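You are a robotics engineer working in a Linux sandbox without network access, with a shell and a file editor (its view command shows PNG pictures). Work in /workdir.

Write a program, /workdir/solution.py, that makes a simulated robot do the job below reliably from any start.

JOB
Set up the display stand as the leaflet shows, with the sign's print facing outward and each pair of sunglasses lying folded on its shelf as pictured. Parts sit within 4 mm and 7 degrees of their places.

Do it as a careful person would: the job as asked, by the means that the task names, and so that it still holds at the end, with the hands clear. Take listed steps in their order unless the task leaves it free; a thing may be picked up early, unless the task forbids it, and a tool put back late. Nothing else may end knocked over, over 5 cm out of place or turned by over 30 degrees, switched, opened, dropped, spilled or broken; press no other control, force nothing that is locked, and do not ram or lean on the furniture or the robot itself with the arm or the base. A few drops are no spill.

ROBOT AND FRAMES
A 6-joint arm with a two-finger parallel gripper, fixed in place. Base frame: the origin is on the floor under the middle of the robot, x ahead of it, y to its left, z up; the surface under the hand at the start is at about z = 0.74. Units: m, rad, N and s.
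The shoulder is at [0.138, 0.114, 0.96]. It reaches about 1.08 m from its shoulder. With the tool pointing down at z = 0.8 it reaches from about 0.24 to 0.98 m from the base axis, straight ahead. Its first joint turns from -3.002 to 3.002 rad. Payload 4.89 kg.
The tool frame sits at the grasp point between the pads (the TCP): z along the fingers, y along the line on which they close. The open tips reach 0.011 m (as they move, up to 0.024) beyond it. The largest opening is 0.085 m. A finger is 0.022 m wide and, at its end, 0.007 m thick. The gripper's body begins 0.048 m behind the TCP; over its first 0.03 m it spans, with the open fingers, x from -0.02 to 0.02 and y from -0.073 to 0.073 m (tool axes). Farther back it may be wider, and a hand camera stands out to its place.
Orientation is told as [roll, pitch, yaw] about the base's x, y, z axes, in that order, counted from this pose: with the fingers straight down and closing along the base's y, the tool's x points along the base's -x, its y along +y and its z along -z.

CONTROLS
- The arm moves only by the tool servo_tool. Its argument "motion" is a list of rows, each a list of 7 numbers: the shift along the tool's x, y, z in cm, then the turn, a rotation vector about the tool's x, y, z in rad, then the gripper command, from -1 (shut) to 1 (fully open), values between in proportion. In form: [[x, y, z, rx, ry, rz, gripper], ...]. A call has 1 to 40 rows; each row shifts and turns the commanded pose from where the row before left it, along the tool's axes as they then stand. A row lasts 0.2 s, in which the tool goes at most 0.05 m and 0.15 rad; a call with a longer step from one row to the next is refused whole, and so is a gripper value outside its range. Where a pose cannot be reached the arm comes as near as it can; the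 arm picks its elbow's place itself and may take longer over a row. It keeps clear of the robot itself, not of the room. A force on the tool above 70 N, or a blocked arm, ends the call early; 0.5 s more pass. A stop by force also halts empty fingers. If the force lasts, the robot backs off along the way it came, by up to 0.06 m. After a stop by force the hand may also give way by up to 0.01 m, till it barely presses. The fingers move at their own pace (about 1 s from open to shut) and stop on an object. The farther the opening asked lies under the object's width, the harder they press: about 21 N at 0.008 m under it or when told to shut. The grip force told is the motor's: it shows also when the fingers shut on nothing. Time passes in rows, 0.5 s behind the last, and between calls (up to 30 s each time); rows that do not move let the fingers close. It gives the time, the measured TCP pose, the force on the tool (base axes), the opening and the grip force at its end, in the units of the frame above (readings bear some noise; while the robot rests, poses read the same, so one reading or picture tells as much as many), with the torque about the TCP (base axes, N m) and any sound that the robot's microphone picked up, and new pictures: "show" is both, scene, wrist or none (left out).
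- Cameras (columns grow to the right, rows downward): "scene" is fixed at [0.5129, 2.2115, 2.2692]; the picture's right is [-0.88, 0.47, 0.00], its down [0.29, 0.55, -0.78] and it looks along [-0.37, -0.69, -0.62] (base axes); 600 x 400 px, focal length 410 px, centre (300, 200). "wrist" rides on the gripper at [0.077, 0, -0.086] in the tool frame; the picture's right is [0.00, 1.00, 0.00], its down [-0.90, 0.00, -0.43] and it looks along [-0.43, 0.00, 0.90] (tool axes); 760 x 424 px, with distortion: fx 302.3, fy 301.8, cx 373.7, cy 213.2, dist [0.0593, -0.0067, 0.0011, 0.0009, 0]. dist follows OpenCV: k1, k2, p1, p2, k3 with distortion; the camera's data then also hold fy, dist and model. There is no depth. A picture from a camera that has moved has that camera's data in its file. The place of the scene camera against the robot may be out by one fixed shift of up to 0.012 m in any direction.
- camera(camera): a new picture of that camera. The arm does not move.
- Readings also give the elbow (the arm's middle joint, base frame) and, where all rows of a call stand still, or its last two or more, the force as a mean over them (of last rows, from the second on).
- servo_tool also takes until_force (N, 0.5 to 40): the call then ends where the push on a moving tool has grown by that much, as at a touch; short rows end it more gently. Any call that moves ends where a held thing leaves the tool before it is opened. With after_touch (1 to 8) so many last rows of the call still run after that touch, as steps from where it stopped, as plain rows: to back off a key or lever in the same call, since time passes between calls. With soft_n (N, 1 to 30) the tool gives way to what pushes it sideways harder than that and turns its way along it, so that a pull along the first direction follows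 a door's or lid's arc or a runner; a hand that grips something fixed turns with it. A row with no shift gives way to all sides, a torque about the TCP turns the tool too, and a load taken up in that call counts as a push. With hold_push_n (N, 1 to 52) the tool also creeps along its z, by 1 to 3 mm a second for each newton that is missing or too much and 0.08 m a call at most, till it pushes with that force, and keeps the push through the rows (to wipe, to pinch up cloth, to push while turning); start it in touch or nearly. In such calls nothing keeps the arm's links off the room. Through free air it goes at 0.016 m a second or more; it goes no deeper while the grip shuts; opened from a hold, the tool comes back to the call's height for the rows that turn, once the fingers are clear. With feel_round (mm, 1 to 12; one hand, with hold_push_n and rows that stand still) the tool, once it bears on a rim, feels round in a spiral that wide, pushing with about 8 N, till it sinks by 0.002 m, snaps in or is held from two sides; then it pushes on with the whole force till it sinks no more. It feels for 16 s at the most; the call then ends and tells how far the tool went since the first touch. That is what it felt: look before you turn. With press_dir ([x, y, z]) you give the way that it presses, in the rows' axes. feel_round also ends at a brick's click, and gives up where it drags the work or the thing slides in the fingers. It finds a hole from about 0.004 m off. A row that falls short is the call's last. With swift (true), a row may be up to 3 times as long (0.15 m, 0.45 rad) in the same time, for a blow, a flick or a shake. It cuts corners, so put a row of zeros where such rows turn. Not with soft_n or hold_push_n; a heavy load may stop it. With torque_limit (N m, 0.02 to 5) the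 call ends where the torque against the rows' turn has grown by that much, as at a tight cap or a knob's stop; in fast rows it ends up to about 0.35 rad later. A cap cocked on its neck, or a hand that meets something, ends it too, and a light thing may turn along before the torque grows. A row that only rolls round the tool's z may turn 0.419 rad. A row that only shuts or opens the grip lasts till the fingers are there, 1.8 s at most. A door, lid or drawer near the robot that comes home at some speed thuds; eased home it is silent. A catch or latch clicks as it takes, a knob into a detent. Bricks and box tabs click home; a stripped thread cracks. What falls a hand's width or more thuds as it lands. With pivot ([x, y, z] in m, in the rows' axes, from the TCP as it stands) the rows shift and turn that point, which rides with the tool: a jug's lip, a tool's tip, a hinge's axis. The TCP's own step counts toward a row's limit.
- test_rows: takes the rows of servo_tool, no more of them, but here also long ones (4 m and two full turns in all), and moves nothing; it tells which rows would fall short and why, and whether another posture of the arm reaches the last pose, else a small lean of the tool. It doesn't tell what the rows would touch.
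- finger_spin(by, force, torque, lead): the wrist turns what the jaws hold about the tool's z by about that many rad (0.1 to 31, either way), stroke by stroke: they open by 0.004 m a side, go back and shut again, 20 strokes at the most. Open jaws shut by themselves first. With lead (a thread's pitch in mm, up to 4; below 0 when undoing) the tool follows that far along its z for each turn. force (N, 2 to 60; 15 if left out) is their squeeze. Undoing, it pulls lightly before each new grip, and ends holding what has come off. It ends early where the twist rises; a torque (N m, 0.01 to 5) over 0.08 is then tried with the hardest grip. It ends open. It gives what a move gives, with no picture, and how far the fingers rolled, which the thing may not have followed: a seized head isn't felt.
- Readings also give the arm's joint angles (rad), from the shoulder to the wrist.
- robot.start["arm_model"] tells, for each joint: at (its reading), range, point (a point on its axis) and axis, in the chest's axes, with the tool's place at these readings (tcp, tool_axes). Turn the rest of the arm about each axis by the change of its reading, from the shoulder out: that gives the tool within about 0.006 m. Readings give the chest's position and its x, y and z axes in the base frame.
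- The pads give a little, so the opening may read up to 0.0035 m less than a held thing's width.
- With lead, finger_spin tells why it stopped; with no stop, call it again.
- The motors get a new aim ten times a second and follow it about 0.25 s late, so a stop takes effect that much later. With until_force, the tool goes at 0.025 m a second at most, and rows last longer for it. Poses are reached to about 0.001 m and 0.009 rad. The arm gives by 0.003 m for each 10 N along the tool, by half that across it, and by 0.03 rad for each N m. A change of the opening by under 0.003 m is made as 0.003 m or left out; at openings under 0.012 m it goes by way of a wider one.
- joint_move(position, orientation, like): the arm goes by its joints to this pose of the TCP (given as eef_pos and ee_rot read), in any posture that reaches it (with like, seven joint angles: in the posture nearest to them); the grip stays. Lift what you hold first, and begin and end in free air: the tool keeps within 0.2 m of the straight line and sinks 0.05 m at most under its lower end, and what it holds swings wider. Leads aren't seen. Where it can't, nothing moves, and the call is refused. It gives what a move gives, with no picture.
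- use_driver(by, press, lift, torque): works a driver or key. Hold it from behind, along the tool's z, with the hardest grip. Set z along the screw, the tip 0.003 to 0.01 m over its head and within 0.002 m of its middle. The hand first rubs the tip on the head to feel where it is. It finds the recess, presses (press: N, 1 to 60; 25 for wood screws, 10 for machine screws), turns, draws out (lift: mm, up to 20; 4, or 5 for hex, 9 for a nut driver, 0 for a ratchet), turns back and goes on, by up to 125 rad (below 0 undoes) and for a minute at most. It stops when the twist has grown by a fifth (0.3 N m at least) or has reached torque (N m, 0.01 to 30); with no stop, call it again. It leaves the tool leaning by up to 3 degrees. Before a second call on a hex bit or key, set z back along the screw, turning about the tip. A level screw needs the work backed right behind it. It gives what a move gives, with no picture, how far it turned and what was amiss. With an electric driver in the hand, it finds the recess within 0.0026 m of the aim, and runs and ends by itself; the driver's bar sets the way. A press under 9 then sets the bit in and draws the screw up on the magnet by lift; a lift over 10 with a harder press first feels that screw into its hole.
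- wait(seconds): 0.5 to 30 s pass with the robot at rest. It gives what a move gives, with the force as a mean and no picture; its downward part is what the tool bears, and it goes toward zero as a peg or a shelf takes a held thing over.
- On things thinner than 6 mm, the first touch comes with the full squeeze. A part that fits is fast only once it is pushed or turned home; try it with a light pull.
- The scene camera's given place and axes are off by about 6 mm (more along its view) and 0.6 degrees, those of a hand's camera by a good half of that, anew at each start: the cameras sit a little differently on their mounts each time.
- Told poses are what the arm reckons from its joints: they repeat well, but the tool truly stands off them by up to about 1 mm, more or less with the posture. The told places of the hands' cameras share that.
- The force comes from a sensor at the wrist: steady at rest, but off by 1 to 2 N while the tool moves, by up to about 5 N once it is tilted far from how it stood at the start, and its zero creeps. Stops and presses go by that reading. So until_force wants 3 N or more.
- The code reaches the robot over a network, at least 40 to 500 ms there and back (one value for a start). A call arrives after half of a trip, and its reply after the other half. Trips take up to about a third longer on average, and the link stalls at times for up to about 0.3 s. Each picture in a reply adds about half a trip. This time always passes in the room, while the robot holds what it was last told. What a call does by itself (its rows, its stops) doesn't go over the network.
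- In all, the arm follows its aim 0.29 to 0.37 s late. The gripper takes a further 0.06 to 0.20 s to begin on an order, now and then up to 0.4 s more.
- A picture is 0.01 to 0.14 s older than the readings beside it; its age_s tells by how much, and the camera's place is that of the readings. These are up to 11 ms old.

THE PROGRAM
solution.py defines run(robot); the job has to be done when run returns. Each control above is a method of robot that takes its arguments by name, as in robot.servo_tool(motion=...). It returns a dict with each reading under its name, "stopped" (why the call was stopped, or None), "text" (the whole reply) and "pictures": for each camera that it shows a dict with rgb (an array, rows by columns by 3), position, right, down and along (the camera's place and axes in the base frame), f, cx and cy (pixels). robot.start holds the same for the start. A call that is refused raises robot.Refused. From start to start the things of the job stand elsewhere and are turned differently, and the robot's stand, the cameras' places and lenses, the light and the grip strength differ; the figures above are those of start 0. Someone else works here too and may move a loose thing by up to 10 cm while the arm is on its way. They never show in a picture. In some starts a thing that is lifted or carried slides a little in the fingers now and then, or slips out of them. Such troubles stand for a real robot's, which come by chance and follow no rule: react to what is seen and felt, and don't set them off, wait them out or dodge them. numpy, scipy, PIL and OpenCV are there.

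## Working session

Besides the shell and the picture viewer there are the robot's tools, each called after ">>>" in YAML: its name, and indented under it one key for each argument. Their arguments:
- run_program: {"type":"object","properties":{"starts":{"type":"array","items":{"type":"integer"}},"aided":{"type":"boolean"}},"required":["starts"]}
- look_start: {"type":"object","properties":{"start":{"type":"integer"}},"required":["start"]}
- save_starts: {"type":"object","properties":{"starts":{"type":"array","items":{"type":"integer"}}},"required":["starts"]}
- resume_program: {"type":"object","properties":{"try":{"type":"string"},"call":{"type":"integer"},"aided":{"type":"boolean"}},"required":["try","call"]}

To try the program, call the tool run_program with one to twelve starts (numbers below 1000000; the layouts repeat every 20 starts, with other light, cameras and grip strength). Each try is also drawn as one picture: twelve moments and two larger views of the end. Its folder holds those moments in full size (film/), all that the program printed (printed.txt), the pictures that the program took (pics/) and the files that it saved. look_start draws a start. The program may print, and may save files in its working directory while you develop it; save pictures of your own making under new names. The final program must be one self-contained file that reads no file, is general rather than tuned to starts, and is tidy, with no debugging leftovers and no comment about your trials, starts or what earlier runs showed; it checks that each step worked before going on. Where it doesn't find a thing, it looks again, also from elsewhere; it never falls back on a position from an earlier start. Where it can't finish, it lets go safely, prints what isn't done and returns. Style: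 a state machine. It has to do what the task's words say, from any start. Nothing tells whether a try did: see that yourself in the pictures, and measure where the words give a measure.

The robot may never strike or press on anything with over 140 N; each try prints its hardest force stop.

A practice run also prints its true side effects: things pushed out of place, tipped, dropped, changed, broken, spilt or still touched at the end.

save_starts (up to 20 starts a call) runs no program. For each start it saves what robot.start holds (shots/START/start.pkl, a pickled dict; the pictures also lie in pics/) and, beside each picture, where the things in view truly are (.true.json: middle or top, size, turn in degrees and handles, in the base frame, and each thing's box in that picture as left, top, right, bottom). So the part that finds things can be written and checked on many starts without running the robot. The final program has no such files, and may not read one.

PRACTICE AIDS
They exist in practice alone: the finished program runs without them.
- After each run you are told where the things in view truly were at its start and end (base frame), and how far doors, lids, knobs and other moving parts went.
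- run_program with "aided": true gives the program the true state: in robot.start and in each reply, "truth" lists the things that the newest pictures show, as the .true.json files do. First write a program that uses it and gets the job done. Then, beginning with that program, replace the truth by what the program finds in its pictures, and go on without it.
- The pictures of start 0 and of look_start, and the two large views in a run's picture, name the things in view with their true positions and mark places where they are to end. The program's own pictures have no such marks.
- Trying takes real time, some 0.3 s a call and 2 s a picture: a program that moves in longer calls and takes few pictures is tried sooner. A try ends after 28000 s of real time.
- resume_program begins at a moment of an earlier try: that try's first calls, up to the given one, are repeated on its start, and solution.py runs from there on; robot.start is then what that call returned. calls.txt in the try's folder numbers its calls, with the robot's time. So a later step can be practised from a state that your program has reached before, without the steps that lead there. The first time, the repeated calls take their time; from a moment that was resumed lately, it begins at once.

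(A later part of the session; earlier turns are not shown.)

>>> run_program:
  starts: [212,213,214,215,216]

```text
start 212: the program ran to its end; ended at 482 s after 229 calls; force stops 0; side effects: none; picture: runs/066_start212/film.png
truly, at the start (base frame, m): walnut display base middle [0.521, -0.24, 0.754], turned -31.0 degrees; short brass post middle [0.694, 0.091, 0.77], turned -135.0 degrees; white display shelf middle [0.605, 0.003, 0.756], turned -135.0 degrees; yellow sunglasses middle [0.344, -0.484, 0.763], turned -140.0 degrees; medium brass post middle [0.752, 0.033, 0.787], turned -135.0 degrees; white display shelf middle [0.664, -0.056, 0.756], turned -135.0 degrees; teal sunglasses middle [0.293, -0.42, 0.765], turned -141.0 degrees; tall brass post middle [0.811, -0.026, 0.805], turned -135.0 degrees; white display shelf middle [0.723, -0.115, 0.756], turned -135.0 degrees; pink sunglasses middle [0.239, -0.356, 0.763], turned -140.0 degrees; black name sign middle [0.198, -0.497, 0.776], turned 129.0 degrees; pink sunglasses outer arm middle [0.243, -0.365, 0.748], turned to 0.7 degrees (shut 0.0, open 86.0); teal sunglasses outer arm middle [0.293, -0.433, 0.748], turned to -0.0 degrees (shut 0.0, open 86.0); display leaflet middle [0.652, -0.475, 0.873], turned -138.0 degrees; yellow sunglasses outer arm middle [0.348, -0.494, 0.748], turned to 0.7 degrees (shut 0.0, open 86.0); sample tray middle [0.269, -0.439, 0.749], turned -141.0 degrees
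truly, at the end (base frame, m): walnut display base middle [0.521, -0.24, 0.754], turned -32.0 degrees; white display shelf middle [0.447, -0.253, 0.794], turned 148.0 degrees; yellow sunglasses middle [0.445, -0.258, 0.82], turned -32.0 degrees; white display shelf middle [0.57, -0.266, 0.829], turned 148.0 degrees; teal sunglasses middle [0.567, -0.271, 0.857], turned -32.0 degrees; tall brass post middle [0.503, -0.161, 0.808], turned -122.0 degrees; white display shelf middle [0.503, -0.161, 0.864], turned 148.0 degrees; pink sunglasses middle [0.501, -0.166, 0.89], turned -32.0 degrees; black name sign middle [0.544, -0.327, 0.779], turned -31.0 degrees; pink sunglasses inner arm middle [0.504, -0.155, 0.879], turned to -0.0 degrees (shut 0.0, open 86.0); pink sunglasses outer arm middle [0.509, -0.159, 0.875], turned to 0.7 degrees (shut 0.0, open 86.0); teal sunglasses inner arm middle [0.566, -0.259, 0.844], turned to -0.0 degrees (shut 0.0, open 86.0); teal sunglasses outer arm middle [0.579, -0.267, 0.84], turned to -0.0 degrees (shut 0.0, open 86.0); yellow sunglasses inner arm middle [0.447, -0.248, 0.809], turned to -0.0 degrees (shut 0.0, open 86.0); yellow sunglasses outer arm middle [0.452, -0.251, 0.805], turned to 0.7 degrees (shut 0.0, open 86.0); display leaflet middle [0.652, -0.475, 0.873], turned -138.0 degrees
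truly, parts that move: pink sunglasses outer arm turns from 0 (shut) to 86 (open) degrees: 0.7 at the start, 0.2 to 1.1 on the way, 0.7 at the end; teal sunglasses outer arm turns from 0 (shut) to 86 (open) degrees: -0 at the start, -0 to 0.3 on the way, -0 at the end; yellow sunglasses outer arm turns from 0 (shut) to 86 (open) degrees: 0.7 at the start, 0.5 to 1.1 on the way, 0.7 at the end; pink sunglasses inner arm turns from 0 (shut) to 86 (open) degrees: -0 at the start, -0 to 0.1 on the way, -0 at the end; yellow sunglasses inner arm turns from 0 (shut) to 86 (open) degrees: -0 at the start, -0 to 0.1 on the way, -0 at the end; teal sunglasses inner arm turns from 0 (shut) to 86 (open) degrees: -0 at the start, -0 to -0 on the way, -0 at the end; brown sample box right side turns from 90 (shut) to 0 (open) degrees: 0 at the start, 0 to 0 on the way, 0 at the end

start 213: the program ran to its end; ended at 481 s after 229 calls; force stops 0; side effects: none; picture: runs/066_start213/film.png
truly, at the start (base frame, m): walnut display base middle [0.485, -0.348, 0.754], turned 138.0 degrees; short brass post middle [0.694, 0.021, 0.77], turned -135.0 degrees; white display shelf middle [0.605, -0.068, 0.756], turned -135.0 degrees; yellow sunglasses middle [0.347, -0.558, 0.763], turned -132.0 degrees; medium brass post middle [0.752, -0.038, 0.787], turned -135.0 degrees; white display shelf middle [0.634, -0.14, 0.756], turned 43.0 degrees; teal sunglasses middle [0.287, -0.502, 0.765], turned -133.0 degrees; tall brass post middle [0.811, -0.097, 0.805], turned -135.0 degrees; white display shelf middle [0.723, -0.185, 0.756], turned -135.0 degrees; pink sunglasses middle [0.226, -0.445, 0.763], turned -132.0 degrees; black name sign middle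 [0.204, -0.591, 0.776], turned 137.0 degrees; teal sunglasses inner arm middle [0.3, -0.503, 0.752], turned to -0.0 degrees (shut 0.0, open 86.0); sample tray middle [0.267, -0.524, 0.749], turned -133.0 degrees; pink sunglasses inner arm middle [0.235, -0.45, 0.752], turned to -0.0 degrees (shut 0.0, open 86.0); pink sunglasses outer arm middle [0.231, -0.454, 0.748], turned to 0.7 degrees (shut 0.0, open 86.0); display leaflet middle [0.65, -0.561, 0.873], turned -144.0 degrees
truly, at the end (base frame, m): walnut display base middle [0.485, -0.347, 0.754], turned 138.0 degrees; white display shelf middle [0.441, -0.313, 0.829], turned 138.0 degrees; yellow sunglasses middle [0.563, -0.345, 0.82], turned 138.0 degrees; medium brass post middle [0.441, -0.313, 0.79], turned -132.0 degrees; white display shelf middle [0.488, -0.428, 0.864], turned -42.0 degrees; teal sunglasses middle [0.443, -0.31, 0.857], turned 138.0 degrees; tall brass post middle [0.488, -0.428, 0.808], turned -132.0 degrees; white display shelf middle [0.56, -0.348, 0.794], turned 138.0 degrees; pink sunglasses middle [0.49, -0.425, 0.89], turned 139.0 degrees; black name sign middle [0.477, -0.257, 0.779], turned 138.0 degrees; pink sunglasses inner arm middle [0.486, -0.435, 0.879], turned to -0.0 degrees (shut 0.0, open 86.0); teal sunglasses inner arm middle [0.442, -0.322, 0.844], turned to -0.0 degrees (shut 0.0, open 86.0); pink sunglasses outer arm middle [0.482, -0.43, 0.875], turned to 0.7 degrees (shut 0.0, open 86.0); teal sunglasses outer arm middle [0.431, -0.312, 0.84], turned to -0.0 degrees (shut 0.0, open 86.0); yellow sunglasses inner arm middle [0.559, -0.355, 0.809], turned to -0.0 degrees (shut 0.0, open 86.0); display leaflet middle [0.65, -0.561, 0.873], turned -144.0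 degrees
truly, parts that move: teal sunglasses inner arm turns from 0 (shut) to 86 (open) degrees: -0 at the start, -0 to 0.3 on the way, -0 at the end; pink sunglasses inner arm turns from 0 (shut) to 86 (open) degrees: -0 at the start, -0 to 0.1 on the way, -0 at the end; pink sunglasses outer arm turns from 0 (shut) to 86 (open) degrees: 0.7 at the start, 0.7 to 0.7 on the way, 0.7 at the end; teal sunglasses outer arm turns from 0 (shut) to 86 (open) degrees: -0 at the start, -0 to 0.3 on the way, -0 at the end; yellow sunglasses outer arm turns from 0 (shut) to 86 (open) degrees: 0.7 at the start, 0.7 to 0.7 on the way, 0.7 at the end; yellow sunglasses inner arm turns from 0 (shut) to 86 (open) degrees: -0 at the start, -0 to 0.1 on the way, -0 at the end

start 214: the program ran to its end; ended at 503 s after 229 calls; force stops 0; side effects: none; picture: runs/066_start214/film.png
truly, at the start (base frame, m): walnut display base middle [0.381, -0.319, 0.754], turned -129.0 degrees; short brass post middle [0.588, -0.002, 0.77], turned -135.0 degrees; white display shelf middle [0.5, -0.09, 0.756], turned -135.0 degrees; yellow sunglasses middle [0.221, -0.603, 0.763], turned -146.0 degrees; medium brass post middle [0.647, -0.06, 0.787], turned -135.0 degrees; white display shelf middle [0.559, -0.149, 0.756], turned -135.0 degrees; teal sunglasses middle [0.176, -0.534, 0.765], turned -147.0 degrees; tall brass post middle [0.706, -0.119, 0.805], turned -135.0 degrees; white display shelf middle [0.618, -0.207, 0.756], turned -135.0 degrees; pink sunglasses middle [0.13, -0.464, 0.763], turned -146.0 degrees; black name sign middle [0.074, -0.601, 0.776], turned 123.0 degrees; post tray middle [0.58, -0.128, 0.751], turned -135.0 degrees
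truly, at the end (base frame, m): walnut display base middle [0.381, -0.318, 0.754], turned -130.0 degrees; white display shelf middle [0.379, -0.243, 0.794], turned 50.0 degrees; yellow sunglasses middle [0.375, -0.239, 0.82], turned -129.0 degrees; white display shelf middle [0.349, -0.364, 0.829], turned 51.0 degrees; teal sunglasses middle [0.345, -0.361, 0.857], turned -129.0 degrees; tall brass post middle [0.462, -0.312, 0.808], turned -130.0 degrees; white display shelf middle [0.462, -0.312, 0.864], turned 50.0 degrees; pink sunglasses middle [0.458, -0.31, 0.89], turned -130.0 degrees; black name sign middle [0.291, -0.33, 0.779], turned -129.0 degrees; pink sunglasses outer arm middle [0.463, -0.318, 0.875], turned to 0.7 degrees (shut 0.0, open 86.0); teal sunglasses inner arm middle [0.357, -0.362, 0.844], turned to -0.0 degrees (shut 0.0, open 86.0); teal sunglasses outer arm middle [0.347, -0.373, 0.84], turned to -0.0 degrees (shut 0.0, open 86.0); yellow sunglasses inner arm middle [0.385, -0.243, 0.809], turned to -0.0 degrees (shut 0.0, open 86.0); yellow sunglasses outer arm middle [0.38, -0.248, 0.805], turned to 0.7 degrees (shut 0.0, open 86.0); display leaflet middle [0.599, -0.515, 0.873], turned -131.0 degrees; post tray middle [0.58, -0.128, 0.751], turned -135.0 degrees
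truly, parts that move: teal sunglasses inner arm turns from 0 (shut) to 86 (open) degrees: -0 at the start, -0 to 0.2 on the way, -0 at the end; teal sunglasses outer arm turns from 0 (shut) to 86 (open) degrees: -0 at the start, -0 to 0.2 on the way, -0 at the end; yellow sunglasses outer arm turns from 0 (shut) to 86 (open) degrees: 0.7 at the start, 0.6 to 1.1 on the way, 0.7 at the end; pink sunglasses outer arm turns from 0 (shut) to 86 (open) degrees: 0.7 at the start, 0.2 to 1 on the way, 0.7 at the end; pink sunglasses inner arm turns from 0 (shut) to 86 (open) degrees: -0 at the start, -0 to 0.1 on the way, -0 at the end; brown sample box right lid wing turns from 90 (shut) to 0 (open) degrees: 0 at the start, 0 to 0 on the way, 0 at the end; brown sample box right side turns from 90 (shut) to 0 (open) degrees: 0 at the start, 0 to 0 on the way, 0 at the end; yellow sunglasses inner arm turns from 0 (shut) to 86 (open) degrees: -0 at the start, -0 to 0.1 on the way, -0 at the end

start 215: the program ran to its end; ended at 517 s after 231 calls; force stops 0; side effects: none; picture: runs/066_start215/film.png
truly, at the start (base frame, m): walnut display base middle [0.383, -0.364, 0.754], turned -47.0 degrees; short brass post middle [0.615, -0.05, 0.77], turned -133.0 degrees; white display shelf middle [0.53, -0.141, 0.756], turned -133.0 degrees; yellow sunglasses middle [0.283, -0.611, 0.763], turned -133.0 degrees; medium brass post middle [0.676, -0.106, 0.787], turned -133.0 degrees; white display shelf middle [0.591, -0.198, 0.756], turned -133.0 degrees; teal sunglasses middle [0.224, -0.554, 0.765], turned -134.0 degrees; tall brass post middle [0.737, -0.163, 0.805], turned -133.0 degrees; white display shelf middle [0.652, -0.254,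 0.756], turned -133.0 degrees; pink sunglasses middle [0.163, -0.497, 0.763], turned -133.0 degrees; black name sign middle [0.14, -0.642, 0.776], turned 136.0 degrees; post tray middle [0.612, -0.176, 0.751], turned -133.0 degrees
truly, at the end (base frame, m): walnut display base middle [0.383, -0.364, 0.754], turned -47.0 degrees; white display shelf middle [0.309, -0.357, 0.794], turned 133.0 degrees; yellow sunglasses middle [0.306, -0.361, 0.82], turned -47.0 degrees; white display shelf middle [0.424, -0.402, 0.829], turned 133.0 degrees; teal sunglasses middle [0.42, -0.406, 0.857], turned -47.0 degrees; tall brass post middle [0.388, -0.283, 0.808], turned -137.0 degrees; white display shelf middle [0.388, -0.283, 0.864], turned 133.0 degrees; pink sunglasses middle [0.385, -0.286, 0.89], turned -48.0 degrees; black name sign middle [0.383, -0.455, 0.779], turned -47.0 degrees; pink sunglasses inner arm middle [0.39, -0.277, 0.879], turned to -0.0 degrees (shut 0.0, open 86.0); pink sunglasses outer arm middle [0.394, -0.282, 0.875], turned to 0.7 degrees (shut 0.0, open 86.0); teal sunglasses inner arm middle [0.422, -0.393, 0.844], turned to -0.0 degrees (shut 0.0, open 86.0); teal sunglasses outer arm middle [0.432, -0.405, 0.84], turned to -0.0 degrees (shut 0.0, open 86.0); yellow sunglasses inner arm middle [0.311, -0.351, 0.809], turned to -0.0 degrees (shut 0.0, open 86.0); yellow sunglasses outer arm middle [0.315, -0.356, 0.805], turned to 0.7 degrees (shut 0.0, open 86.0); post tray middle [0.612, -0.176, 0.751], turned -133.0 degrees
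truly, parts that move: pink sunglasses outer arm turns from 0 (shut) to 86 (open) degrees: 0.7 at the start, 0.2 to 1.1 on the way, 0.7 at the end; teal sunglasses outer arm turns from 0 (shut) to 86 (open) degrees: -0 at the start, -0 to 0.4 on the way, -0 at the end; teal sunglasses inner arm turns from 0 (shut) to 86 (open) degrees: -0 at the start, -0 to 0.4 on the way, -0 at the end; yellow sunglasses outer arm turns from 0 (shut) to 86 (open) degrees: 0.7 at the start, -0 to 1.1 on the way, 0.7 at the end; pink sunglasses inner arm turns from 0 (shut) to 86 (open) degrees: -0 at the start, -0 to 0.1 on the way, -0 at the end; brown sample box right lid wing turns from 90 (shut) to 0 (open) degrees: 0 at the start, 0 to 0 on the way, 0 at the end; brown sample box lid turns from 90 (shut) to 0 (open) degrees: 0 at the start, 0 to 0 on the way, 0 at the end; brown sample box back wall turns from 90 (shut) to 0 (open) degrees: -0 at the start, -0 to -0 on the way, -0 at the end

start 216: the program ran to its end; ended at 527 s after 229 calls; force stops 0; side effects: none; picture: runs/066_start216/film.png
truly, at the start (base frame, m): walnut display base middle [0.479, -0.316, 0.754], turned 94.0 degrees; white display shelf middle [0.605, -0.068, 0.756], turned -135.0 degrees; yellow sunglasses middle [0.354, -0.553, 0.763], turned -135.0 degrees; medium brass post middle [0.752, -0.038, 0.787], turned -135.0 degrees; white display shelf middle [0.664, -0.127, 0.756], turned -135.0 degrees; teal sunglasses middle [0.296, -0.494, 0.765], turned -135.0 degrees; tall brass post middle [0.811, -0.097, 0.805], turned -135.0 degrees; white display shelf middle [0.728, -0.174, 0.756], turned 38.0 degrees; pink sunglasses middle [0.237, -0.435, 0.763], turned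 -135.0 degrees; black name sign middle [0.21, -0.581, 0.776], turned 135.0 degrees; pink sunglasses outer arm middle [0.242, -0.444, 0.748], turned to 0.7 degrees (shut 0.0, open 86.0); teal sunglasses inner arm middle [0.309, -0.496, 0.752], turned to -0.0 degrees (shut 0.0, open 86.0); teal sunglasses outer arm middle [0.298, -0.507, 0.748], turned to -0.0 degrees (shut 0.0, open 86.0); sample tray middle [0.275, -0.515, 0.749], turned -135.0 degrees; yellow sunglasses inner arm middle [0.364, -0.557, 0.752], turned to -0.0 degrees (shut 0.0, open 86.0); yellow sunglasses outer arm middle [0.359, -0.562, 0.748], turned to 0.7 degrees (shut 0.0, open 86.0)
truly, at the end (base frame, m): walnut display base middle [0.479, -0.315, 0.754], turned 94.0 degrees; white display shelf middle [0.471, -0.26, 0.829], turned 94.0 degrees; yellow sunglasses middle [0.538, -0.368, 0.82], turned 94.0 degrees; white display shelf middle [0.425, -0.376, 0.864], turned 94.0 degrees; teal sunglasses middle [0.475, -0.26, 0.857], turned 95.0 degrees; tall brass post middle [0.426, -0.375, 0.808], turned -176.0 degrees; white display shelf middle [0.533, -0.368, 0.794], turned -86.0 degrees; pink sunglasses middle [0.43, -0.374, 0.89], turned 95.0 degrees; black name sign middle [0.536, -0.245, 0.779], turned 94.0 degrees; teal sunglasses inner arm middle [0.466, -0.269, 0.844], turned to -0.0 degrees (shut 0.0, open 86.0); pink sunglasses inner arm middle [0.42, -0.378, 0.879], turned to -0.0 degrees (shut 0.0, open 86.0); pink sunglasses outer arm middle [0.42, -0.372, 0.875], turned to 0.7 degrees (shut 0.0, open 86.0); yellow sunglasses inner arm middle [0.528, -0.372, 0.809], turned to -0.0 degrees (shut 0.0, open 86.0); display leaflet middle [0.617, -0.58, 0.873], turned -138.0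 degrees; post tray middle [0.685, -0.105, 0.751], turned -135.0 degrees
truly, parts that move: pink sunglasses outer arm turns from 0 (shut) to 86 (open) degrees: 0.7 at the start, 0.7 to 0.7 on the way, 0.7 at the end; teal sunglasses inner arm turns from 0 (shut) to 86 (open) degrees: -0 at the start, -0 to 0.3 on the way, -0 at the end; teal sunglasses outer arm turns from 0 (shut) to 86 (open) degrees: -0 at the start, -0 to 0.3 on the way, -0 at the end; yellow sunglasses inner arm turns from 0 (shut) to 86 (open) degrees: -0 at the start, -0 to 0.1 on the way, -0 at the end; yellow sunglasses outer arm turns from 0 (shut) to 86 (open) degrees: 0.7 at the start, 0.6 to 0.7 on the way, 0.7 at the end; pink sunglasses inner arm turns from 0 (shut) to 86 (open) degrees: -0 at the start, -0 to 0.1 on the way, -0 at the end
```

>>> run_program:
  starts: [217,218,219,220,221]

```text
start 217: the program ran to its end; ended at 593 s after 276 calls; force stops 0; side effects: none; picture: runs/067_start217/film.png
truly, at the start (base frame, m): walnut display base middle [0.454, -0.312, 0.754], turned 51.0 degrees; short brass post middle [0.637, 0.028, 0.77], turned -137.0 degrees; white display shelf middle [0.546, -0.057, 0.756], turned -137.0 degrees; yellow sunglasses middle [0.277, -0.554, 0.763], turned -138.0 degrees; medium brass post middle [0.694, -0.032, 0.787], turned -137.0 degrees; white display shelf middle [0.603, -0.118, 0.756], turned -137.0 degrees; teal sunglasses middle [0.223, -0.492, 0.765], turned -139.0 degrees; tall brass post middle [0.751, -0.093, 0.805], turned -137.0 degrees; white display shelf middle [0.659, -0.178, 0.756], turned -137.0 degrees; pink sunglasses middle [0.167, -0.43, 0.763], turned -138.0 degrees; black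 name sign middle [0.131, -0.573, 0.776], turned 131.0 degrees; post tray middle [0.625, -0.097, 0.751], turned -137.0 degrees
truly, at the end (base frame, m): walnut display base middle [0.454, -0.312, 0.754], turned 51.0 degrees; white display shelf middle [0.457, -0.387, 0.794], turned 51.0 degrees; yellow sunglasses middle [0.461, -0.39, 0.82], turned 51.0 degrees; white display shelf middle [0.486, -0.266, 0.829], turned 51.0 degrees; teal sunglasses middle [0.488, -0.27, 0.857], turned 51.0 degrees; tall brass post middle [0.373, -0.319, 0.808], turned -129.0 degrees; white display shelf middle [0.373, -0.319, 0.864], turned -129.0 degrees; pink sunglasses middle [0.376, -0.321, 0.89], turned 51.0 degrees; black name sign middle [0.543, -0.299, 0.779], turned 51.0 degrees; teal sunglasses inner arm middle [0.475, -0.269, 0.844], turned to -0.0 degrees (shut 0.0, open 86.0); pink sunglasses inner arm middle [0.366, -0.317, 0.879], turned to -0.0 degrees (shut 0.0, open 86.0); teal sunglasses outer arm middle [0.485, -0.258, 0.84], turned to -0.0 degrees (shut 0.0, open 86.0); yellow sunglasses inner arm middle [0.451, -0.386, 0.809], turned to -0.0 degrees (shut 0.0, open 86.0); yellow sunglasses outer arm middle [0.456, -0.381, 0.805], turned to 0.7 degrees (shut 0.0, open 86.0); display leaflet middle [0.608, -0.511, 0.873], turned -133.0 degrees; post tray middle [0.625, -0.097, 0.751], turned -137.0 degrees
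truly, parts that move: teal sunglasses outer arm turns from 0 (shut) to 86 (open) degrees: -0 at the start, -0 to 0.3 on the way, -0 at the end; teal sunglasses inner arm turns from 0 (shut) to 86 (open) degrees: -0 at the start, -0 to 0.3 on the way, -0 at the end; yellow sunglasses outer arm turns from 0 (shut) to 86 (open) degrees: 0.7 at the start, 0.5 to 1.1 on the way, 0.7 at the end; pink sunglasses inner arm turns from 0 (shut) to 86 (open) degrees: -0 at the start, -0 to 0.1 on the way, -0 at the end; pink sunglasses outer arm turns from 0 (shut) to 86 (open) degrees: 0.7 at the start, 0.7 to 0.7 on the way, 0.7 at the end; yellow sunglasses inner arm turns from 0 (shut) to 86 (open) degrees: -0 at the start, -0 to 0.1 on the way, -0 at the end

start 218: the program ran to its end; ended at 506 s after 230 calls; force stops 0; side effects: none; picture: runs/067_start218/film.png
truly, at the start (base frame, m): walnut display base middle [0.468, -0.357, 0.754], turned -135.0 degrees; short brass post middle [0.671, -0.006, 0.77], turned -141.0 degrees; white display shelf middle [0.574, -0.085, 0.756], turned -141.0 degrees; yellow sunglasses middle [0.299, -0.619, 0.763], turned -144.0 degrees; medium brass post middle [0.724, -0.07, 0.787], turned -141.0 degrees; white display shelf middle [0.64, -0.135, 0.756], turned -132.0 degrees; teal sunglasses middle [0.251, -0.553, 0.765], turned -144.0 degrees; tall brass post middle [0.776, -0.134, 0.805], turned -141.0 degrees; white display shelf middle [0.679, -0.213, 0.756], turned -141.0 degrees; pink sunglasses middle [0.202, -0.485, 0.763], turned -144.0 degrees; black name sign middle [0.152, -0.624, 0.776], turned 126.0 degrees; post tray middle [0.65, -0.13, 0.751], turned -141.0 degrees
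truly, at the end (base frame, m): walnut display base middle [0.468, -0.357, 0.754], turned -135.0 degrees; white display shelf middle [0.472, -0.282, 0.794], turned 45.0 degrees; yellow sunglasses middle [0.469, -0.279, 0.82], turned -135.0 degrees; white display shelf middle [0.548, -0.359, 0.864], turned 45.0 degrees; teal sunglasses middle [0.428, -0.397, 0.857], turned -135.0 degrees; tall brass post middle [0.548, -0.358, 0.808], turned -135.0 degrees; white display shelf middle [0.431, -0.4, 0.829], turned 45.0 degrees; pink sunglasses middle [0.544, -0.356, 0.89], turned -135.0 degrees; black name sign middle [0.377, -0.36, 0.779], turned -135.0 degrees; pink sunglasses outer arm middle [0.549, -0.365, 0.875], turned to 0.7 degrees (shut 0.0, open 86.0); teal sunglasses inner arm middle [0.44, -0.398, 0.844], turned to -0.0 degrees (shut 0.0, open 86.0); teal sunglasses outer arm middle [0.429, -0.409, 0.84], turned to -0.0 degrees (shut 0.0, open 86.0); yellow sunglasses inner arm middle [0.478, -0.284, 0.809], turned to -0.0 degrees (shut 0.0, open 86.0); yellow sunglasses outer arm middle [0.473, -0.288, 0.805], turned to 0.7 degrees (shut 0.0, open 86.0); display leaflet middle [0.707, -0.499, 0.873], turned -143.0 degrees; post tray middle [0.65, -0.13, 0.751], turned -141.0 degrees
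truly, parts that move: teal sunglasses outer arm turns from 0 (shut) to 86 (open) degrees: -0 at the start, -0 to 0.2 on the way, -0 at the end; teal sunglasses inner arm turns from 0 (shut) to 86 (open) degrees: -0 at the start, -0 to 0.2 on the way, -0 at the end; pink sunglasses inner arm turns from 0 (shut) to 86 (open) degrees: -0 at the start, -0 to 0.1 on the way, -0 at the end; yellow sunglasses outer arm turns from 0 (shut) to 86 (open) degrees: 0.7 at the start, 0.3 to 1.1 on the way, 0.7 at the end; pink sunglasses outer arm turns from 0 (shut) to 86 (open) degrees: 0.7 at the start, 0.2 to 1.1 on the way, 0.7 at the end; yellow sunglasses inner arm turns from 0 (shut) to 86 (open) degrees: -0 at the start, -0 to 0.1 on the way, -0 at the end

start 219: the program ran to its end; ended at 482 s after 230 calls; force stops 0; side effects: none; picture: runs/067_start219/film.png
truly, at the start (base frame, m): walnut display base middle [0.512, -0.241, 0.754], turned 128.0 degrees; short brass post middle [0.765, 0.089, 0.77], turned -138.0 degrees; white display shelf middle [0.672, 0.006, 0.756], turned -138.0 degrees; yellow sunglasses middle [0.404, -0.484, 0.763], turned -141.0 degrees; medium brass post middle [0.82, 0.028, 0.787], turned -138.0 degrees; white display shelf middle [0.711, -0.081, 0.756], turned 32.0 degrees; teal sunglasses middle [0.353, -0.419, 0.765], turned -142.0 degrees; tall brass post middle [0.876, -0.034, 0.805], turned -138.0 degrees; white display shelf middle [0.783, -0.117, 0.756], turned -138.0 degrees; pink sunglasses middle [0.301, -0.354, 0.763], turned -141.0 degrees; black name sign middle [0.258, -0.495, 0.776], turned 128.0 degrees; sample tray middle [0.33, -0.438, 0.749], turned -142.0 degrees; teal sunglasses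 inner arm middle [0.366, -0.422, 0.752], turned to -0.0 degrees (shut 0.0, open 86.0); yellow sunglasses inner arm middle [0.413, -0.49, 0.752], turned to -0.0 degrees (shut 0.0, open 86.0); pink sunglasses inner arm middle [0.31, -0.359, 0.752], turned to -0.0 degrees (shut 0.0, open 86.0); pink sunglasses outer arm middle [0.305, -0.363, 0.748], turned to 0.7 degrees (shut 0.0, open 86.0)
truly, at the end (base frame, m): walnut display base middle [0.513, -0.241, 0.754], turned 129.0 degrees; white display shelf middle [0.587, -0.253, 0.794], turned 128.0 degrees; yellow sunglasses middle [0.589, -0.251, 0.82], turned 129.0 degrees; white display shelf middle [0.475, -0.2, 0.829], turned -52.0 degrees; teal sunglasses middle [0.478, -0.198, 0.857], turned 128.0 degrees; tall brass post middle [0.502, -0.321, 0.808], turned -141.0 degrees; white display shelf middle [0.502, -0.321, 0.864], turned 129.0 degrees; pink sunglasses middle [0.506, -0.318, 0.89], turned 129.0 degrees; black name sign middle [0.52, -0.151, 0.779], turned 129.0 degrees; teal sunglasses inner arm middle [0.474, -0.21, 0.844], turned to -0.0 degrees (shut 0.0, open 86.0); pink sunglasses inner arm middle [0.5, -0.327, 0.879], turned to -0.0 degrees (shut 0.0, open 86.0); teal sunglasses outer arm middle [0.465, -0.197, 0.84], turned to -0.0 degrees (shut 0.0, open 86.0); pink sunglasses outer arm middle [0.497, -0.322, 0.875], turned to 0.7 degrees (shut 0.0, open 86.0); yellow sunglasses inner arm middle [0.583, -0.26, 0.809], turned to -0.0 degrees (shut 0.0, open 86.0); post tray middle [0.75, -0.036, 0.751], turned -138.0 degrees; display leaflet middle [0.821, -0.398, 0.873], turned -144.0 degrees
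truly, parts that move: teal sunglasses inner arm turns from 0 (shut) to 86 (open) degrees: -0 at the start, -0 to 0.2 on the way, -0 at the end; yellow sunglasses inner arm turns from 0 (shut) to 86 (open) degrees: -0 at the start, -0 to 0.1 on the way, -0 at the end; pink sunglasses inner arm turns from 0 (shut) to 86 (open) degrees: -0 at the start, -0 to 0.1 on the way, -0 at the end; pink sunglasses outer arm turns from 0 (shut) to 86 (open) degrees: 0.7 at the start, 0.7 to 0.7 on the way, 0.7 at the end; yellow sunglasses outer arm turns from 0 (shut) to 86 (open) degrees: 0.7 at the start, 0.2 to 1.2 on the way, 0.7 at the end; teal sunglasses outer arm turns from 0 (shut) to 86 (open) degrees: -0 at the start, -0 to 0.2 on the way, -0 at the end

start 220: the program ran to its end; ended at 527 s after 230 calls; force stops 0; side effects: none; picture: runs/067_start220/film.png
truly, at the start (base frame, m): walnut display base middle [0.514, -0.316, 0.754], turned 52.0 degrees; short brass post middle [0.736, -0.004, 0.77], turned -136.0 degrees; white display shelf middle [0.645, -0.09, 0.756], turned -136.0 degrees; yellow sunglasses middle [0.393, -0.578, 0.763], turned -131.0 degrees; medium brass post middle [0.793, -0.064, 0.787], turned -136.0 degrees; white display shelf middle [0.702, -0.151, 0.756], turned -136.0 degrees; teal sunglasses middle [0.332, -0.523, 0.765], turned -131.0 degrees; tall brass post middle [0.85, -0.125, 0.805], turned -136.0 degrees; white display shelf middle [0.76, -0.211, 0.756], turned -136.0 degrees; pink sunglasses middle [0.269, -0.468, 0.763], turned -131.0 degrees; black name sign middle [0.251, -0.615, 0.776], turned 139.0 degrees; post tray middle [0.724, -0.13, 0.751], turned -136.0 degrees
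truly, at the end (base frame, m): walnut display base middle [0.514, -0.315, 0.754], turned 52.0 degrees; white display shelf middle [0.518, -0.391, 0.794], turned 52.0 degrees; yellow sunglasses middle [0.522, -0.393, 0.82], turned 52.0 degrees; white display shelf middle [0.545, -0.269, 0.829], turned 52.0 degrees; teal sunglasses middle [0.548, -0.271, 0.857], turned 52.0 degrees; tall brass post middle [0.433, -0.323, 0.808], turned -128.0 degrees; white display shelf middle [0.433, -0.323, 0.864], turned 52.0 degrees; pink sunglasses middle [0.437, -0.325, 0.89], turned 52.0 degrees; black name sign middle [0.603, -0.302, 0.779], turned 52.0 degrees; teal sunglasses inner arm middle [0.536, -0.271, 0.844], turned to -0.0 degrees (shut 0.0, open 86.0); pink sunglasses inner arm middle [0.426, -0.322, 0.879], turned to -0.0 degrees (shut 0.0, open 86.0); teal sunglasses outer arm middle [0.546, -0.259, 0.84], turned to -0.0 degrees (shut 0.0, open 86.0); yellow sunglasses inner arm middle [0.512, -0.39, 0.809], turned to -0.0 degrees (shut 0.0, open 86.0); yellow sunglasses outer arm middle [0.517, -0.385, 0.805], turned to 0.7 degrees (shut 0.0, open 86.0); post tray middle [0.724, -0.13, 0.751], turned -136.0 degrees; display leaflet middle [0.755, -0.533, 0.873], turned -132.0 degrees
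truly, parts that move: teal sunglasses outer arm turns from 0 (shut) to 86 (open) degrees: -0 at the start, -0 to 1.3 on the way, -0 at the end; pink sunglasses inner arm turns from 0 (shut) to 86 (open) degrees: -0 at the start, -0 to 0.1 on the way, -0 at the end; teal sunglasses inner arm turns from 0 (shut) to 86 (open) degrees: -0 at the start, -0 to 0.3 on the way, -0 at the end; yellow sunglasses outer arm turns from 0 (shut) to 86 (open) degrees: 0.7 at the start, 0.7 to 1.1 on the way, 0.7 at the end; pink sunglasses outer arm turns from 0 (shut) to 86 (open) degrees: 0.7 at the start, 0.7 to 0.7 on the way, 0.7 at the end; brown sample box right side turns from 90 (shut) to 0 (open) degrees: 0 at the start, 0 to 0 on the way, 0 at the end; yellow sunglasses inner arm turns from 0 (shut) to 86 (open) degrees: -0 at the start, -0 to 0.1 on the way, -0 at the end

start 221: the program ran to its end; ended at 526 s after 230 calls; force stops 0; side effects: none; picture: runs/067_start221/film.png
truly, at the start (base frame, m): walnut display base middle [0.521, -0.223, 0.754], turned 126.0 degrees; short brass post middle [0.734, 0.069, 0.77], turned -134.0 degrees; white display shelf middle [0.647, -0.02, 0.756], turned -134.0 degrees; yellow sunglasses middle [0.363, -0.536, 0.763], turned -145.0 degrees; medium brass post middle [0.794, 0.012, 0.787], turned -134.0 degrees; white display shelf middle [0.707, -0.078, 0.756], turned -134.0 degrees; teal sunglasses middle [0.317, -0.469, 0.765], turned -145.0 degrees; tall brass post middle [0.853, -0.046, 0.805], turned -134.0 degrees; white display shelf middle [0.766, -0.136, 0.756], turned -134.0 degrees; pink sunglasses middle [0.269, -0.4, 0.763], turned -145.0 degrees; black name sign middle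 [0.216, -0.538, 0.776], turned 125.0 degrees; post tray middle [0.727, -0.057, 0.751], turned -134.0 degrees
truly, at the end (base frame, m): walnut display base middle [0.521, -0.223, 0.754], turned 126.0 degrees; white display shelf middle [0.594, -0.239, 0.794], turned 126.0 degrees; yellow sunglasses middle [0.598, -0.237, 0.82], turned 126.0 degrees; white display shelf middle [0.484, -0.18, 0.829], turned 126.0 degrees; teal sunglasses middle [0.489, -0.179, 0.857], turned 127.0 degrees; tall brass post middle [0.507, -0.302, 0.808], turned -144.0 degrees; white display shelf middle [0.507, -0.302, 0.864], turned 126.0 degrees; pink sunglasses middle [0.51, -0.299, 0.89], turned 126.0 degrees; black name sign middle [0.532, -0.133, 0.779], turned 126.0 degrees; teal sunglasses inner arm middle [0.485, -0.191, 0.844], turned to -0.0 degrees (shut 0.0, open 86.0); teal sunglasses outer arm middle [0.477, -0.178, 0.84], turned to -0.0 degrees (shut 0.0, open 86.0); pink sunglasses inner arm middle [0.504, -0.308, 0.879], turned to -0.0 degrees (shut 0.0, open 86.0); pink sunglasses outer arm middle [0.501, -0.303, 0.875], turned to 0.7 degrees (shut 0.0, open 86.0); yellow sunglasses inner arm middle [0.592, -0.245, 0.809], turned to -0.0 degrees (shut 0.0, open 86.0); post tray middle [0.727, -0.057, 0.751], turned -134.0 degrees; display leaflet middle [0.693, -0.513, 0.873], turned -137.0 degrees
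truly, parts that move: teal sunglasses inner arm turns from 0 (shut) to 86 (open) degrees: -0 at the start, -0 to 0.3 on the way, -0 at the end; teal sunglasses outer arm turns from 0 (shut) to 86 (open) degrees: -0 at the start, -0 to 0.3 on the way, -0 at the end; yellow sunglasses inner arm turns from 0 (shut) to 86 (open) degrees: -0 at the start, -0 to -0 on the way, -0 at the end; yellow sunglasses outer arm turns from 0 (shut) to 86 (open) degrees: 0.7 at the start, 0.5 to 1.2 on the way, 0.7 at the end; pink sunglasses inner arm turns from 0 (shut) to 86 (open) degrees: -0 at the start, -0 to 0.1 on the way, -0 at the end; pink sunglasses outer arm turns from 0 (shut) to 86 (open) degrees: 0.7 at the start, 0.7 to 0.7 on the way, 0.7 at the end
```

```bash
cd /workdir; ls runs/066_start212; for d in runs/066_* runs/067_*; do echo "== $d"; cat $d/printed.txt; done
```

```text
calls.txt
film
film.png
pics
printed.txt
solution.py
== runs/066_start212
== runs/066_start213
== runs/066_start214
== runs/066_start215
== runs/066_start216
== runs/067_start217
== runs/067_start218
== runs/067_start219
== runs/067_start220
== runs/067_start221
```

```bash
cd /workdir && cat > dev/endcheck.py <<'E'
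import numpy as np
# base, (shelf, glasses) short / medium / tall, sign : x, y, z, yaw as told at the end
D={
212:[(.521,-.24,.754,-32),(.447,-.253,.794,148),(.445,-.258,.82,-32),(.57,-.266,.829,148),(.567,-.271,.857,-32),(.503,-.161,.864,148),(.501,-.166,.89,-32),(.544,-.327,.779,-31)],
213:[(.485,-.347,.754,138),(.56,-.348,.794,138),(.563,-.345,.82,138),(.441,-.313,.829,138),(.443,-.31,.857,138),(.488,-.428,.864,-42),(.49,-.425,.89,139),(.477,-.257,.779,138)],
214:[(.381,-.318,.754,-130),(.379,-.243,.794,50),(.375,-.239,.82,-129),(.349,-.364,.829,51),(.345,-.361,.857,-129),(.462,-.312,.864,50),(.458,-.31,.89,-130),(.291,-.33,.779,-129)],
215:[(.383,-.364,.754,-47),(.309,-.357,.794,133),(.306,-.361,.82,-47),(.424,-.402,.829,133),(.42,-.406,.857,-47),(.388,-.283,.864,133),(.385,-.286,.89,-48),(.383,-.455,.779,-47)],
216:[(.479,-.315,.754,94),(.533,-.368,.794,-86),(.538,-.368,.82,94),(.471,-.26,.829,94),(.475,-.26,.857,95),(.425,-.376,.864,94),(.43,-.374,.89,95),(.536,-.245,.779,94)],
217:[(.454,-.312,.754,51),(.457,-.387,.794,51),(.461,-.39,.82,51),(.486,-.266,.829,51),(.488,-.27,.857,51),(.373,-.319,.864,-129),(.376,-.321,.89,51),(.543,-.299,.779,51)],
218:[(.468,-.357,.754,-135),(.472,-.282,.794,45),(.469,-.279,.82,-135),(.431,-.4,.829,45),(.428,-.397,.857,-135),(.548,-.359,.864,45),(.544,-.356,.89,-135),(.377,-.36,.779,-135)],
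219:[(.513,-.241,.754,129),(.587,-.253,.794,128),(.589,-.251,.82,129),(.475,-.2,.829,-52),(.478,-.198,.857,128),(.502,-.321,.864,129),(.506,-.318,.89,129),(.52,-.151,.779,129)],
220:[(.514,-.315,.754,52),(.518,-.391,.794,52),(.522,-.393,.82,52),(.545,-.269,.829,52),(.548,-.271,.857,52),(.433,-.323,.864,52),(.437,-.325,.89,52),(.603,-.302,.779,52)],
221:[(.521,-.223,.754,126),(.594,-.239,.794,126),(.598,-.237,.82,126),(.484,-.18,.829,126),(.489,-.179,.857,127),(.507,-.302,.864,126),(.51,-.299,.89,126),(.532,-.133,.779,126)],
}
W=[(-56,-50,794,180),(-56,-54.5,820,360),(56,4,829,180),(56,-.5,857,360),(-56,58,864,180),(-56,53.5,890,360),(66,-62,779,360)]
for s,(b,*ps) in D.items():
    a=np.radians(b[3]);R=np.array([[np.cos(a),np.sin(a)],[-np.sin(a),np.cos(a)]])
    e=[(np.linalg.norm([*(R@(np.subtract(p[:2],b[:2])*1e3)-w[:2]),p[2]*1e3-w[2]]),abs((p[3]-b[3]+w[3]/2)%w[3]-w[3]/2)) for p,w in zip(ps,W)]
    print(s,' '.join('%.1f/%d'%x for x in e),' worst %.1f mm %d deg'%tuple(np.max(e,0)))
E
python3 dev/endcheck.py; cut -c1-150 runs/067_start217/calls.txt | sed -n 1,5p; md5sum solution.py runs/066_start212/solution.py runs/067_start221/solution.py
```

```text
212 0.3/0 1.5/0 0.7/0 1.5/0 1.3/0 1.4/0 0.6/1  worst 1.5 mm 1 deg
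213 0.7/0 1.0/0 0.6/0 1.1/0 0.5/0 1.1/1 0.5/0  worst 1.1 mm 1 deg
214 0.3/0 1.1/1 1.1/1 0.6/1 0.7/0 0.5/0 1.3/1  worst 1.3 mm 1 deg
215 0.8/0 1.3/0 0.3/0 1.1/0 0.9/0 1.2/1 0.6/0  worst 1.3 mm 1 deg
216 0.7/0 1.2/0 0.6/0 1.1/1 1.1/0 0.8/1 0.3/0  worst 1.2 mm 1 deg
217 0.6/0 0.2/0 0.1/0 2.0/0 0.7/0 1.5/0 1.0/0  worst 2.0 mm 0 deg
218 0.2/0 0.1/0 0.6/0 0.8/0 0.8/0 1.6/0 0.5/0  worst 1.6 mm 0 deg
219 0.1/1 1.8/0 0.4/1 0.8/1 1.2/0 0.7/0 0.5/0  worst 1.8 mm 1 deg
220 1.4/0 0.6/0 0.7/0 0.9/0 0.9/0 1.2/0 1.0/0  worst 1.4 mm 0 deg
221 0.4/0 0.7/0 0.8/0 1.7/1 0.4/0 1.0/0 0.4/0  worst 1.7 mm 1 deg
1 2.0 s servo_tool
2 3.9 s servo_tool
3 4.8 s servo_tool
4 9.6 s servo_tool
5 10.4 s servo_tool
7ffdd673dcfb571207bb92747429e296  solution.py
7ffdd673dcfb571207bb92747429e296  runs/066_start212/solution.py
7ffdd673dcfb571207bb92747429e296  runs/067_start221/solution.py
```

View /workdir/runs/067_start217/film.png

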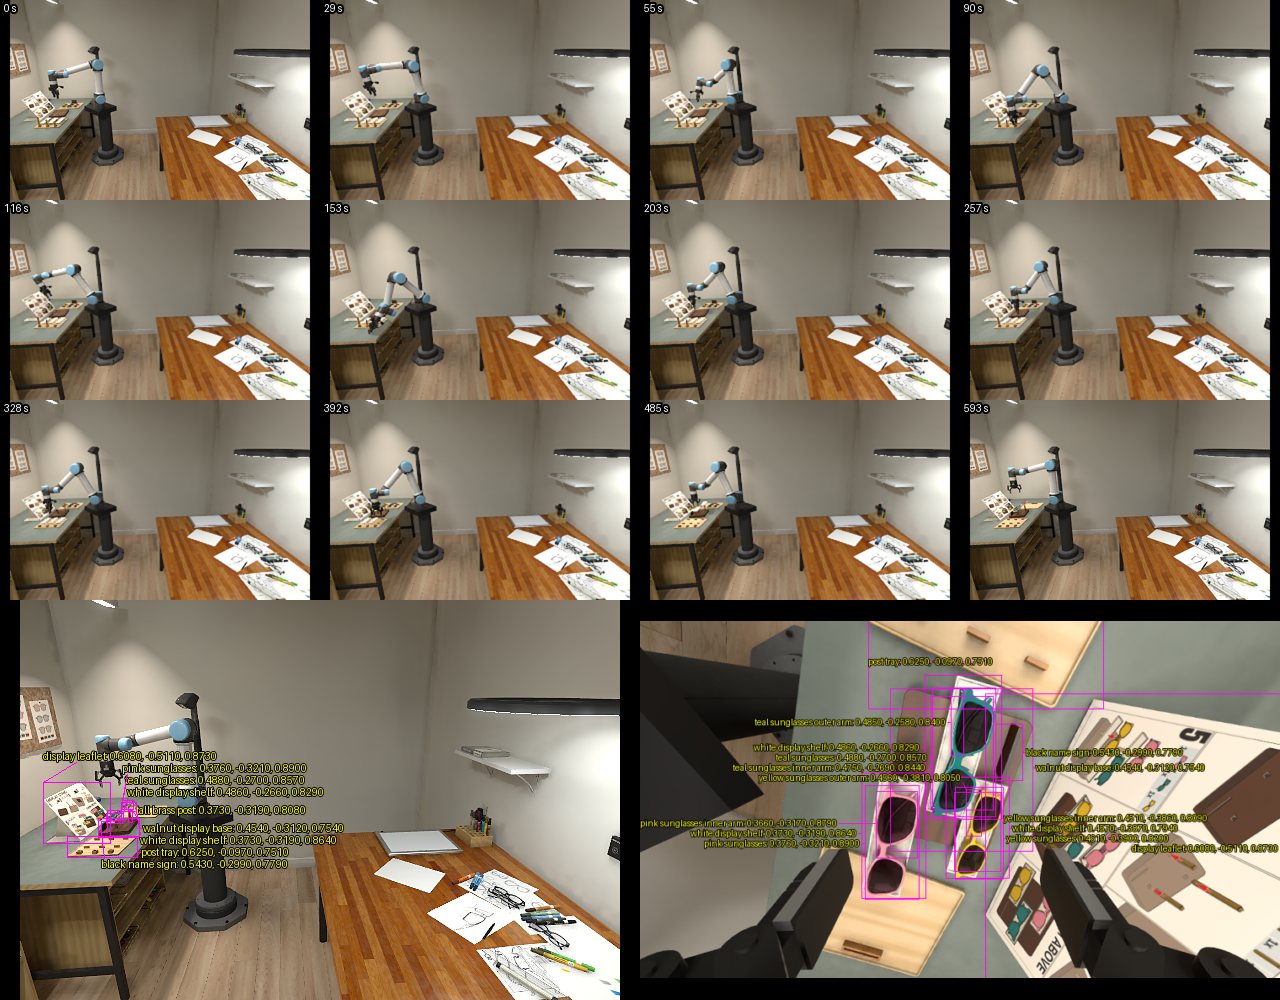

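```bash
cd /workdir && ls runs/067_start217/pics | grep png | tr '\n' ' '; echo; ls runs/067_start218/pics | grep png | tr '\n' ' '; echo; grep -v "servo_tool$" runs/067_start217/calls.txt | head -20; cat runs/067_start217/pics/$(ls runs/067_start217/pics | grep json | sed -n 20p)
```

```text
000_scene.png 000_wrist.png 003_wrist.png 006_wrist.png 008_wrist.png 011_wrist.png 013_wrist.png 016_wrist.png 018_wrist.png 021_wrist.png 024_wrist.png 026_wrist.png 029_wrist.png 032_wrist.png 034_wrist.png 040_wrist.png 042_wrist.png 045_wrist.png 050_wrist.png 057_wrist.png 059_wrist.png 062_wrist.png 064_wrist.png 068_wrist.png 071_wrist.png 073_wrist.png 087_wrist.png 089_wrist.png 091_wrist.png 094_wrist.png 097_wrist.png 100_wrist.png 102_wrist.png 106_wrist.png 109_wrist.png 111_wrist.png 118_wrist.png 121_wrist.png 124_wrist.png 126_wrist.png 131_wrist.png 134_wrist.png 136_wrist.png 143_wrist.png 146_wrist.png 148_wrist.png 151_wrist.png 155_wrist.png 157_wrist.png 160_wrist.png 166_wrist.png 170_wrist.png 172_wrist.png 174_wrist.png 178_wrist.png 181_wrist.png 183_wrist.png 189_wrist.png 193_wrist.png 195_wrist.png 197_wrist.png 201_wrist.png 204_wrist.png 209_wrist.png 213_wrist.png 215_wrist.png 217_wrist.png 221_wrist.png 223_wrist.png 229_wrist.png 232_wrist.png 234_wrist.png 237_wrist.png 241_wrist.png 243_wrist.png 248_wrist.png 252_wrist.png 254_wrist.png 256_wrist.png 260_wrist.png 263_wrist.png 268_wrist.png 271_wrist.png 273_wrist.png 275_wrist.png 280_wrist.png 282_wrist.png 287_wrist.png 291_wrist.png 293_wrist.png 295_wrist.png 299_wrist.png 301_wrist.png 307_wrist.png 310_wrist.png 312_wrist.png 314_wrist.png 316_wrist.png 
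000_scene.png 000_wrist.png 003_wrist.png 007_wrist.png 009_wrist.png 012_wrist.png 014_wrist.png 017_wrist.png 019_wrist.png 022_wrist.png 025_wrist.png 027_wrist.png 030_wrist.png 033_wrist.png 035_wrist.png 041_wrist.png 043_wrist.png 046_wrist.png 051_wrist.png 054_wrist.png 056_wrist.png 065_wrist.png 069_wrist.png 071_wrist.png 074_wrist.png 078_wrist.png 081_wrist.png 083_wrist.png 090_wrist.png 094_wrist.png 097_wrist.png 099_wrist.png 104_wrist.png 106_wrist.png 108_wrist.png 116_wrist.png 119_wrist.png 122_wrist.png 124_wrist.png 128_wrist.png 131_wrist.png 133_wrist.png 140_wrist.png 143_wrist.png 146_wrist.png 148_wrist.png 152_wrist.png 155_wrist.png 160_wrist.png 164_wrist.png 166_wrist.png 168_wrist.png 172_wrist.png 175_wrist.png 180_wrist.png 184_wrist.png 186_wrist.png 188_wrist.png 192_wrist.png 195_wrist.png 200_wrist.png 203_wrist.png 206_wrist.png 208_wrist.png 212_wrist.png 214_wrist.png 220_wrist.png 223_wrist.png 225_wrist.png 228_wrist.png 232_wrist.png 234_wrist.png 239_wrist.png 243_wrist.png 245_wrist.png 247_wrist.png 251_wrist.png 254_wrist.png 259_wrist.png 262_wrist.png 264_wrist.png 267_wrist.png 269_wrist.png 
{"position": [0.3775, -0.4733, 1.0649], "right": [-0.6399, 0.7684, -0.0031], "down": [0.7101, 0.5929, 0.3797], "along": [0.2936, 0.2408, -0.9251], "f": 302.3, "cx": 373.7, "cy": 213.2, "fy": 301.8, "dist": [0.0593, -0.0067, 0.0011, 0.0009, 0], "model": "radial", "age_s": 0.027}
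```

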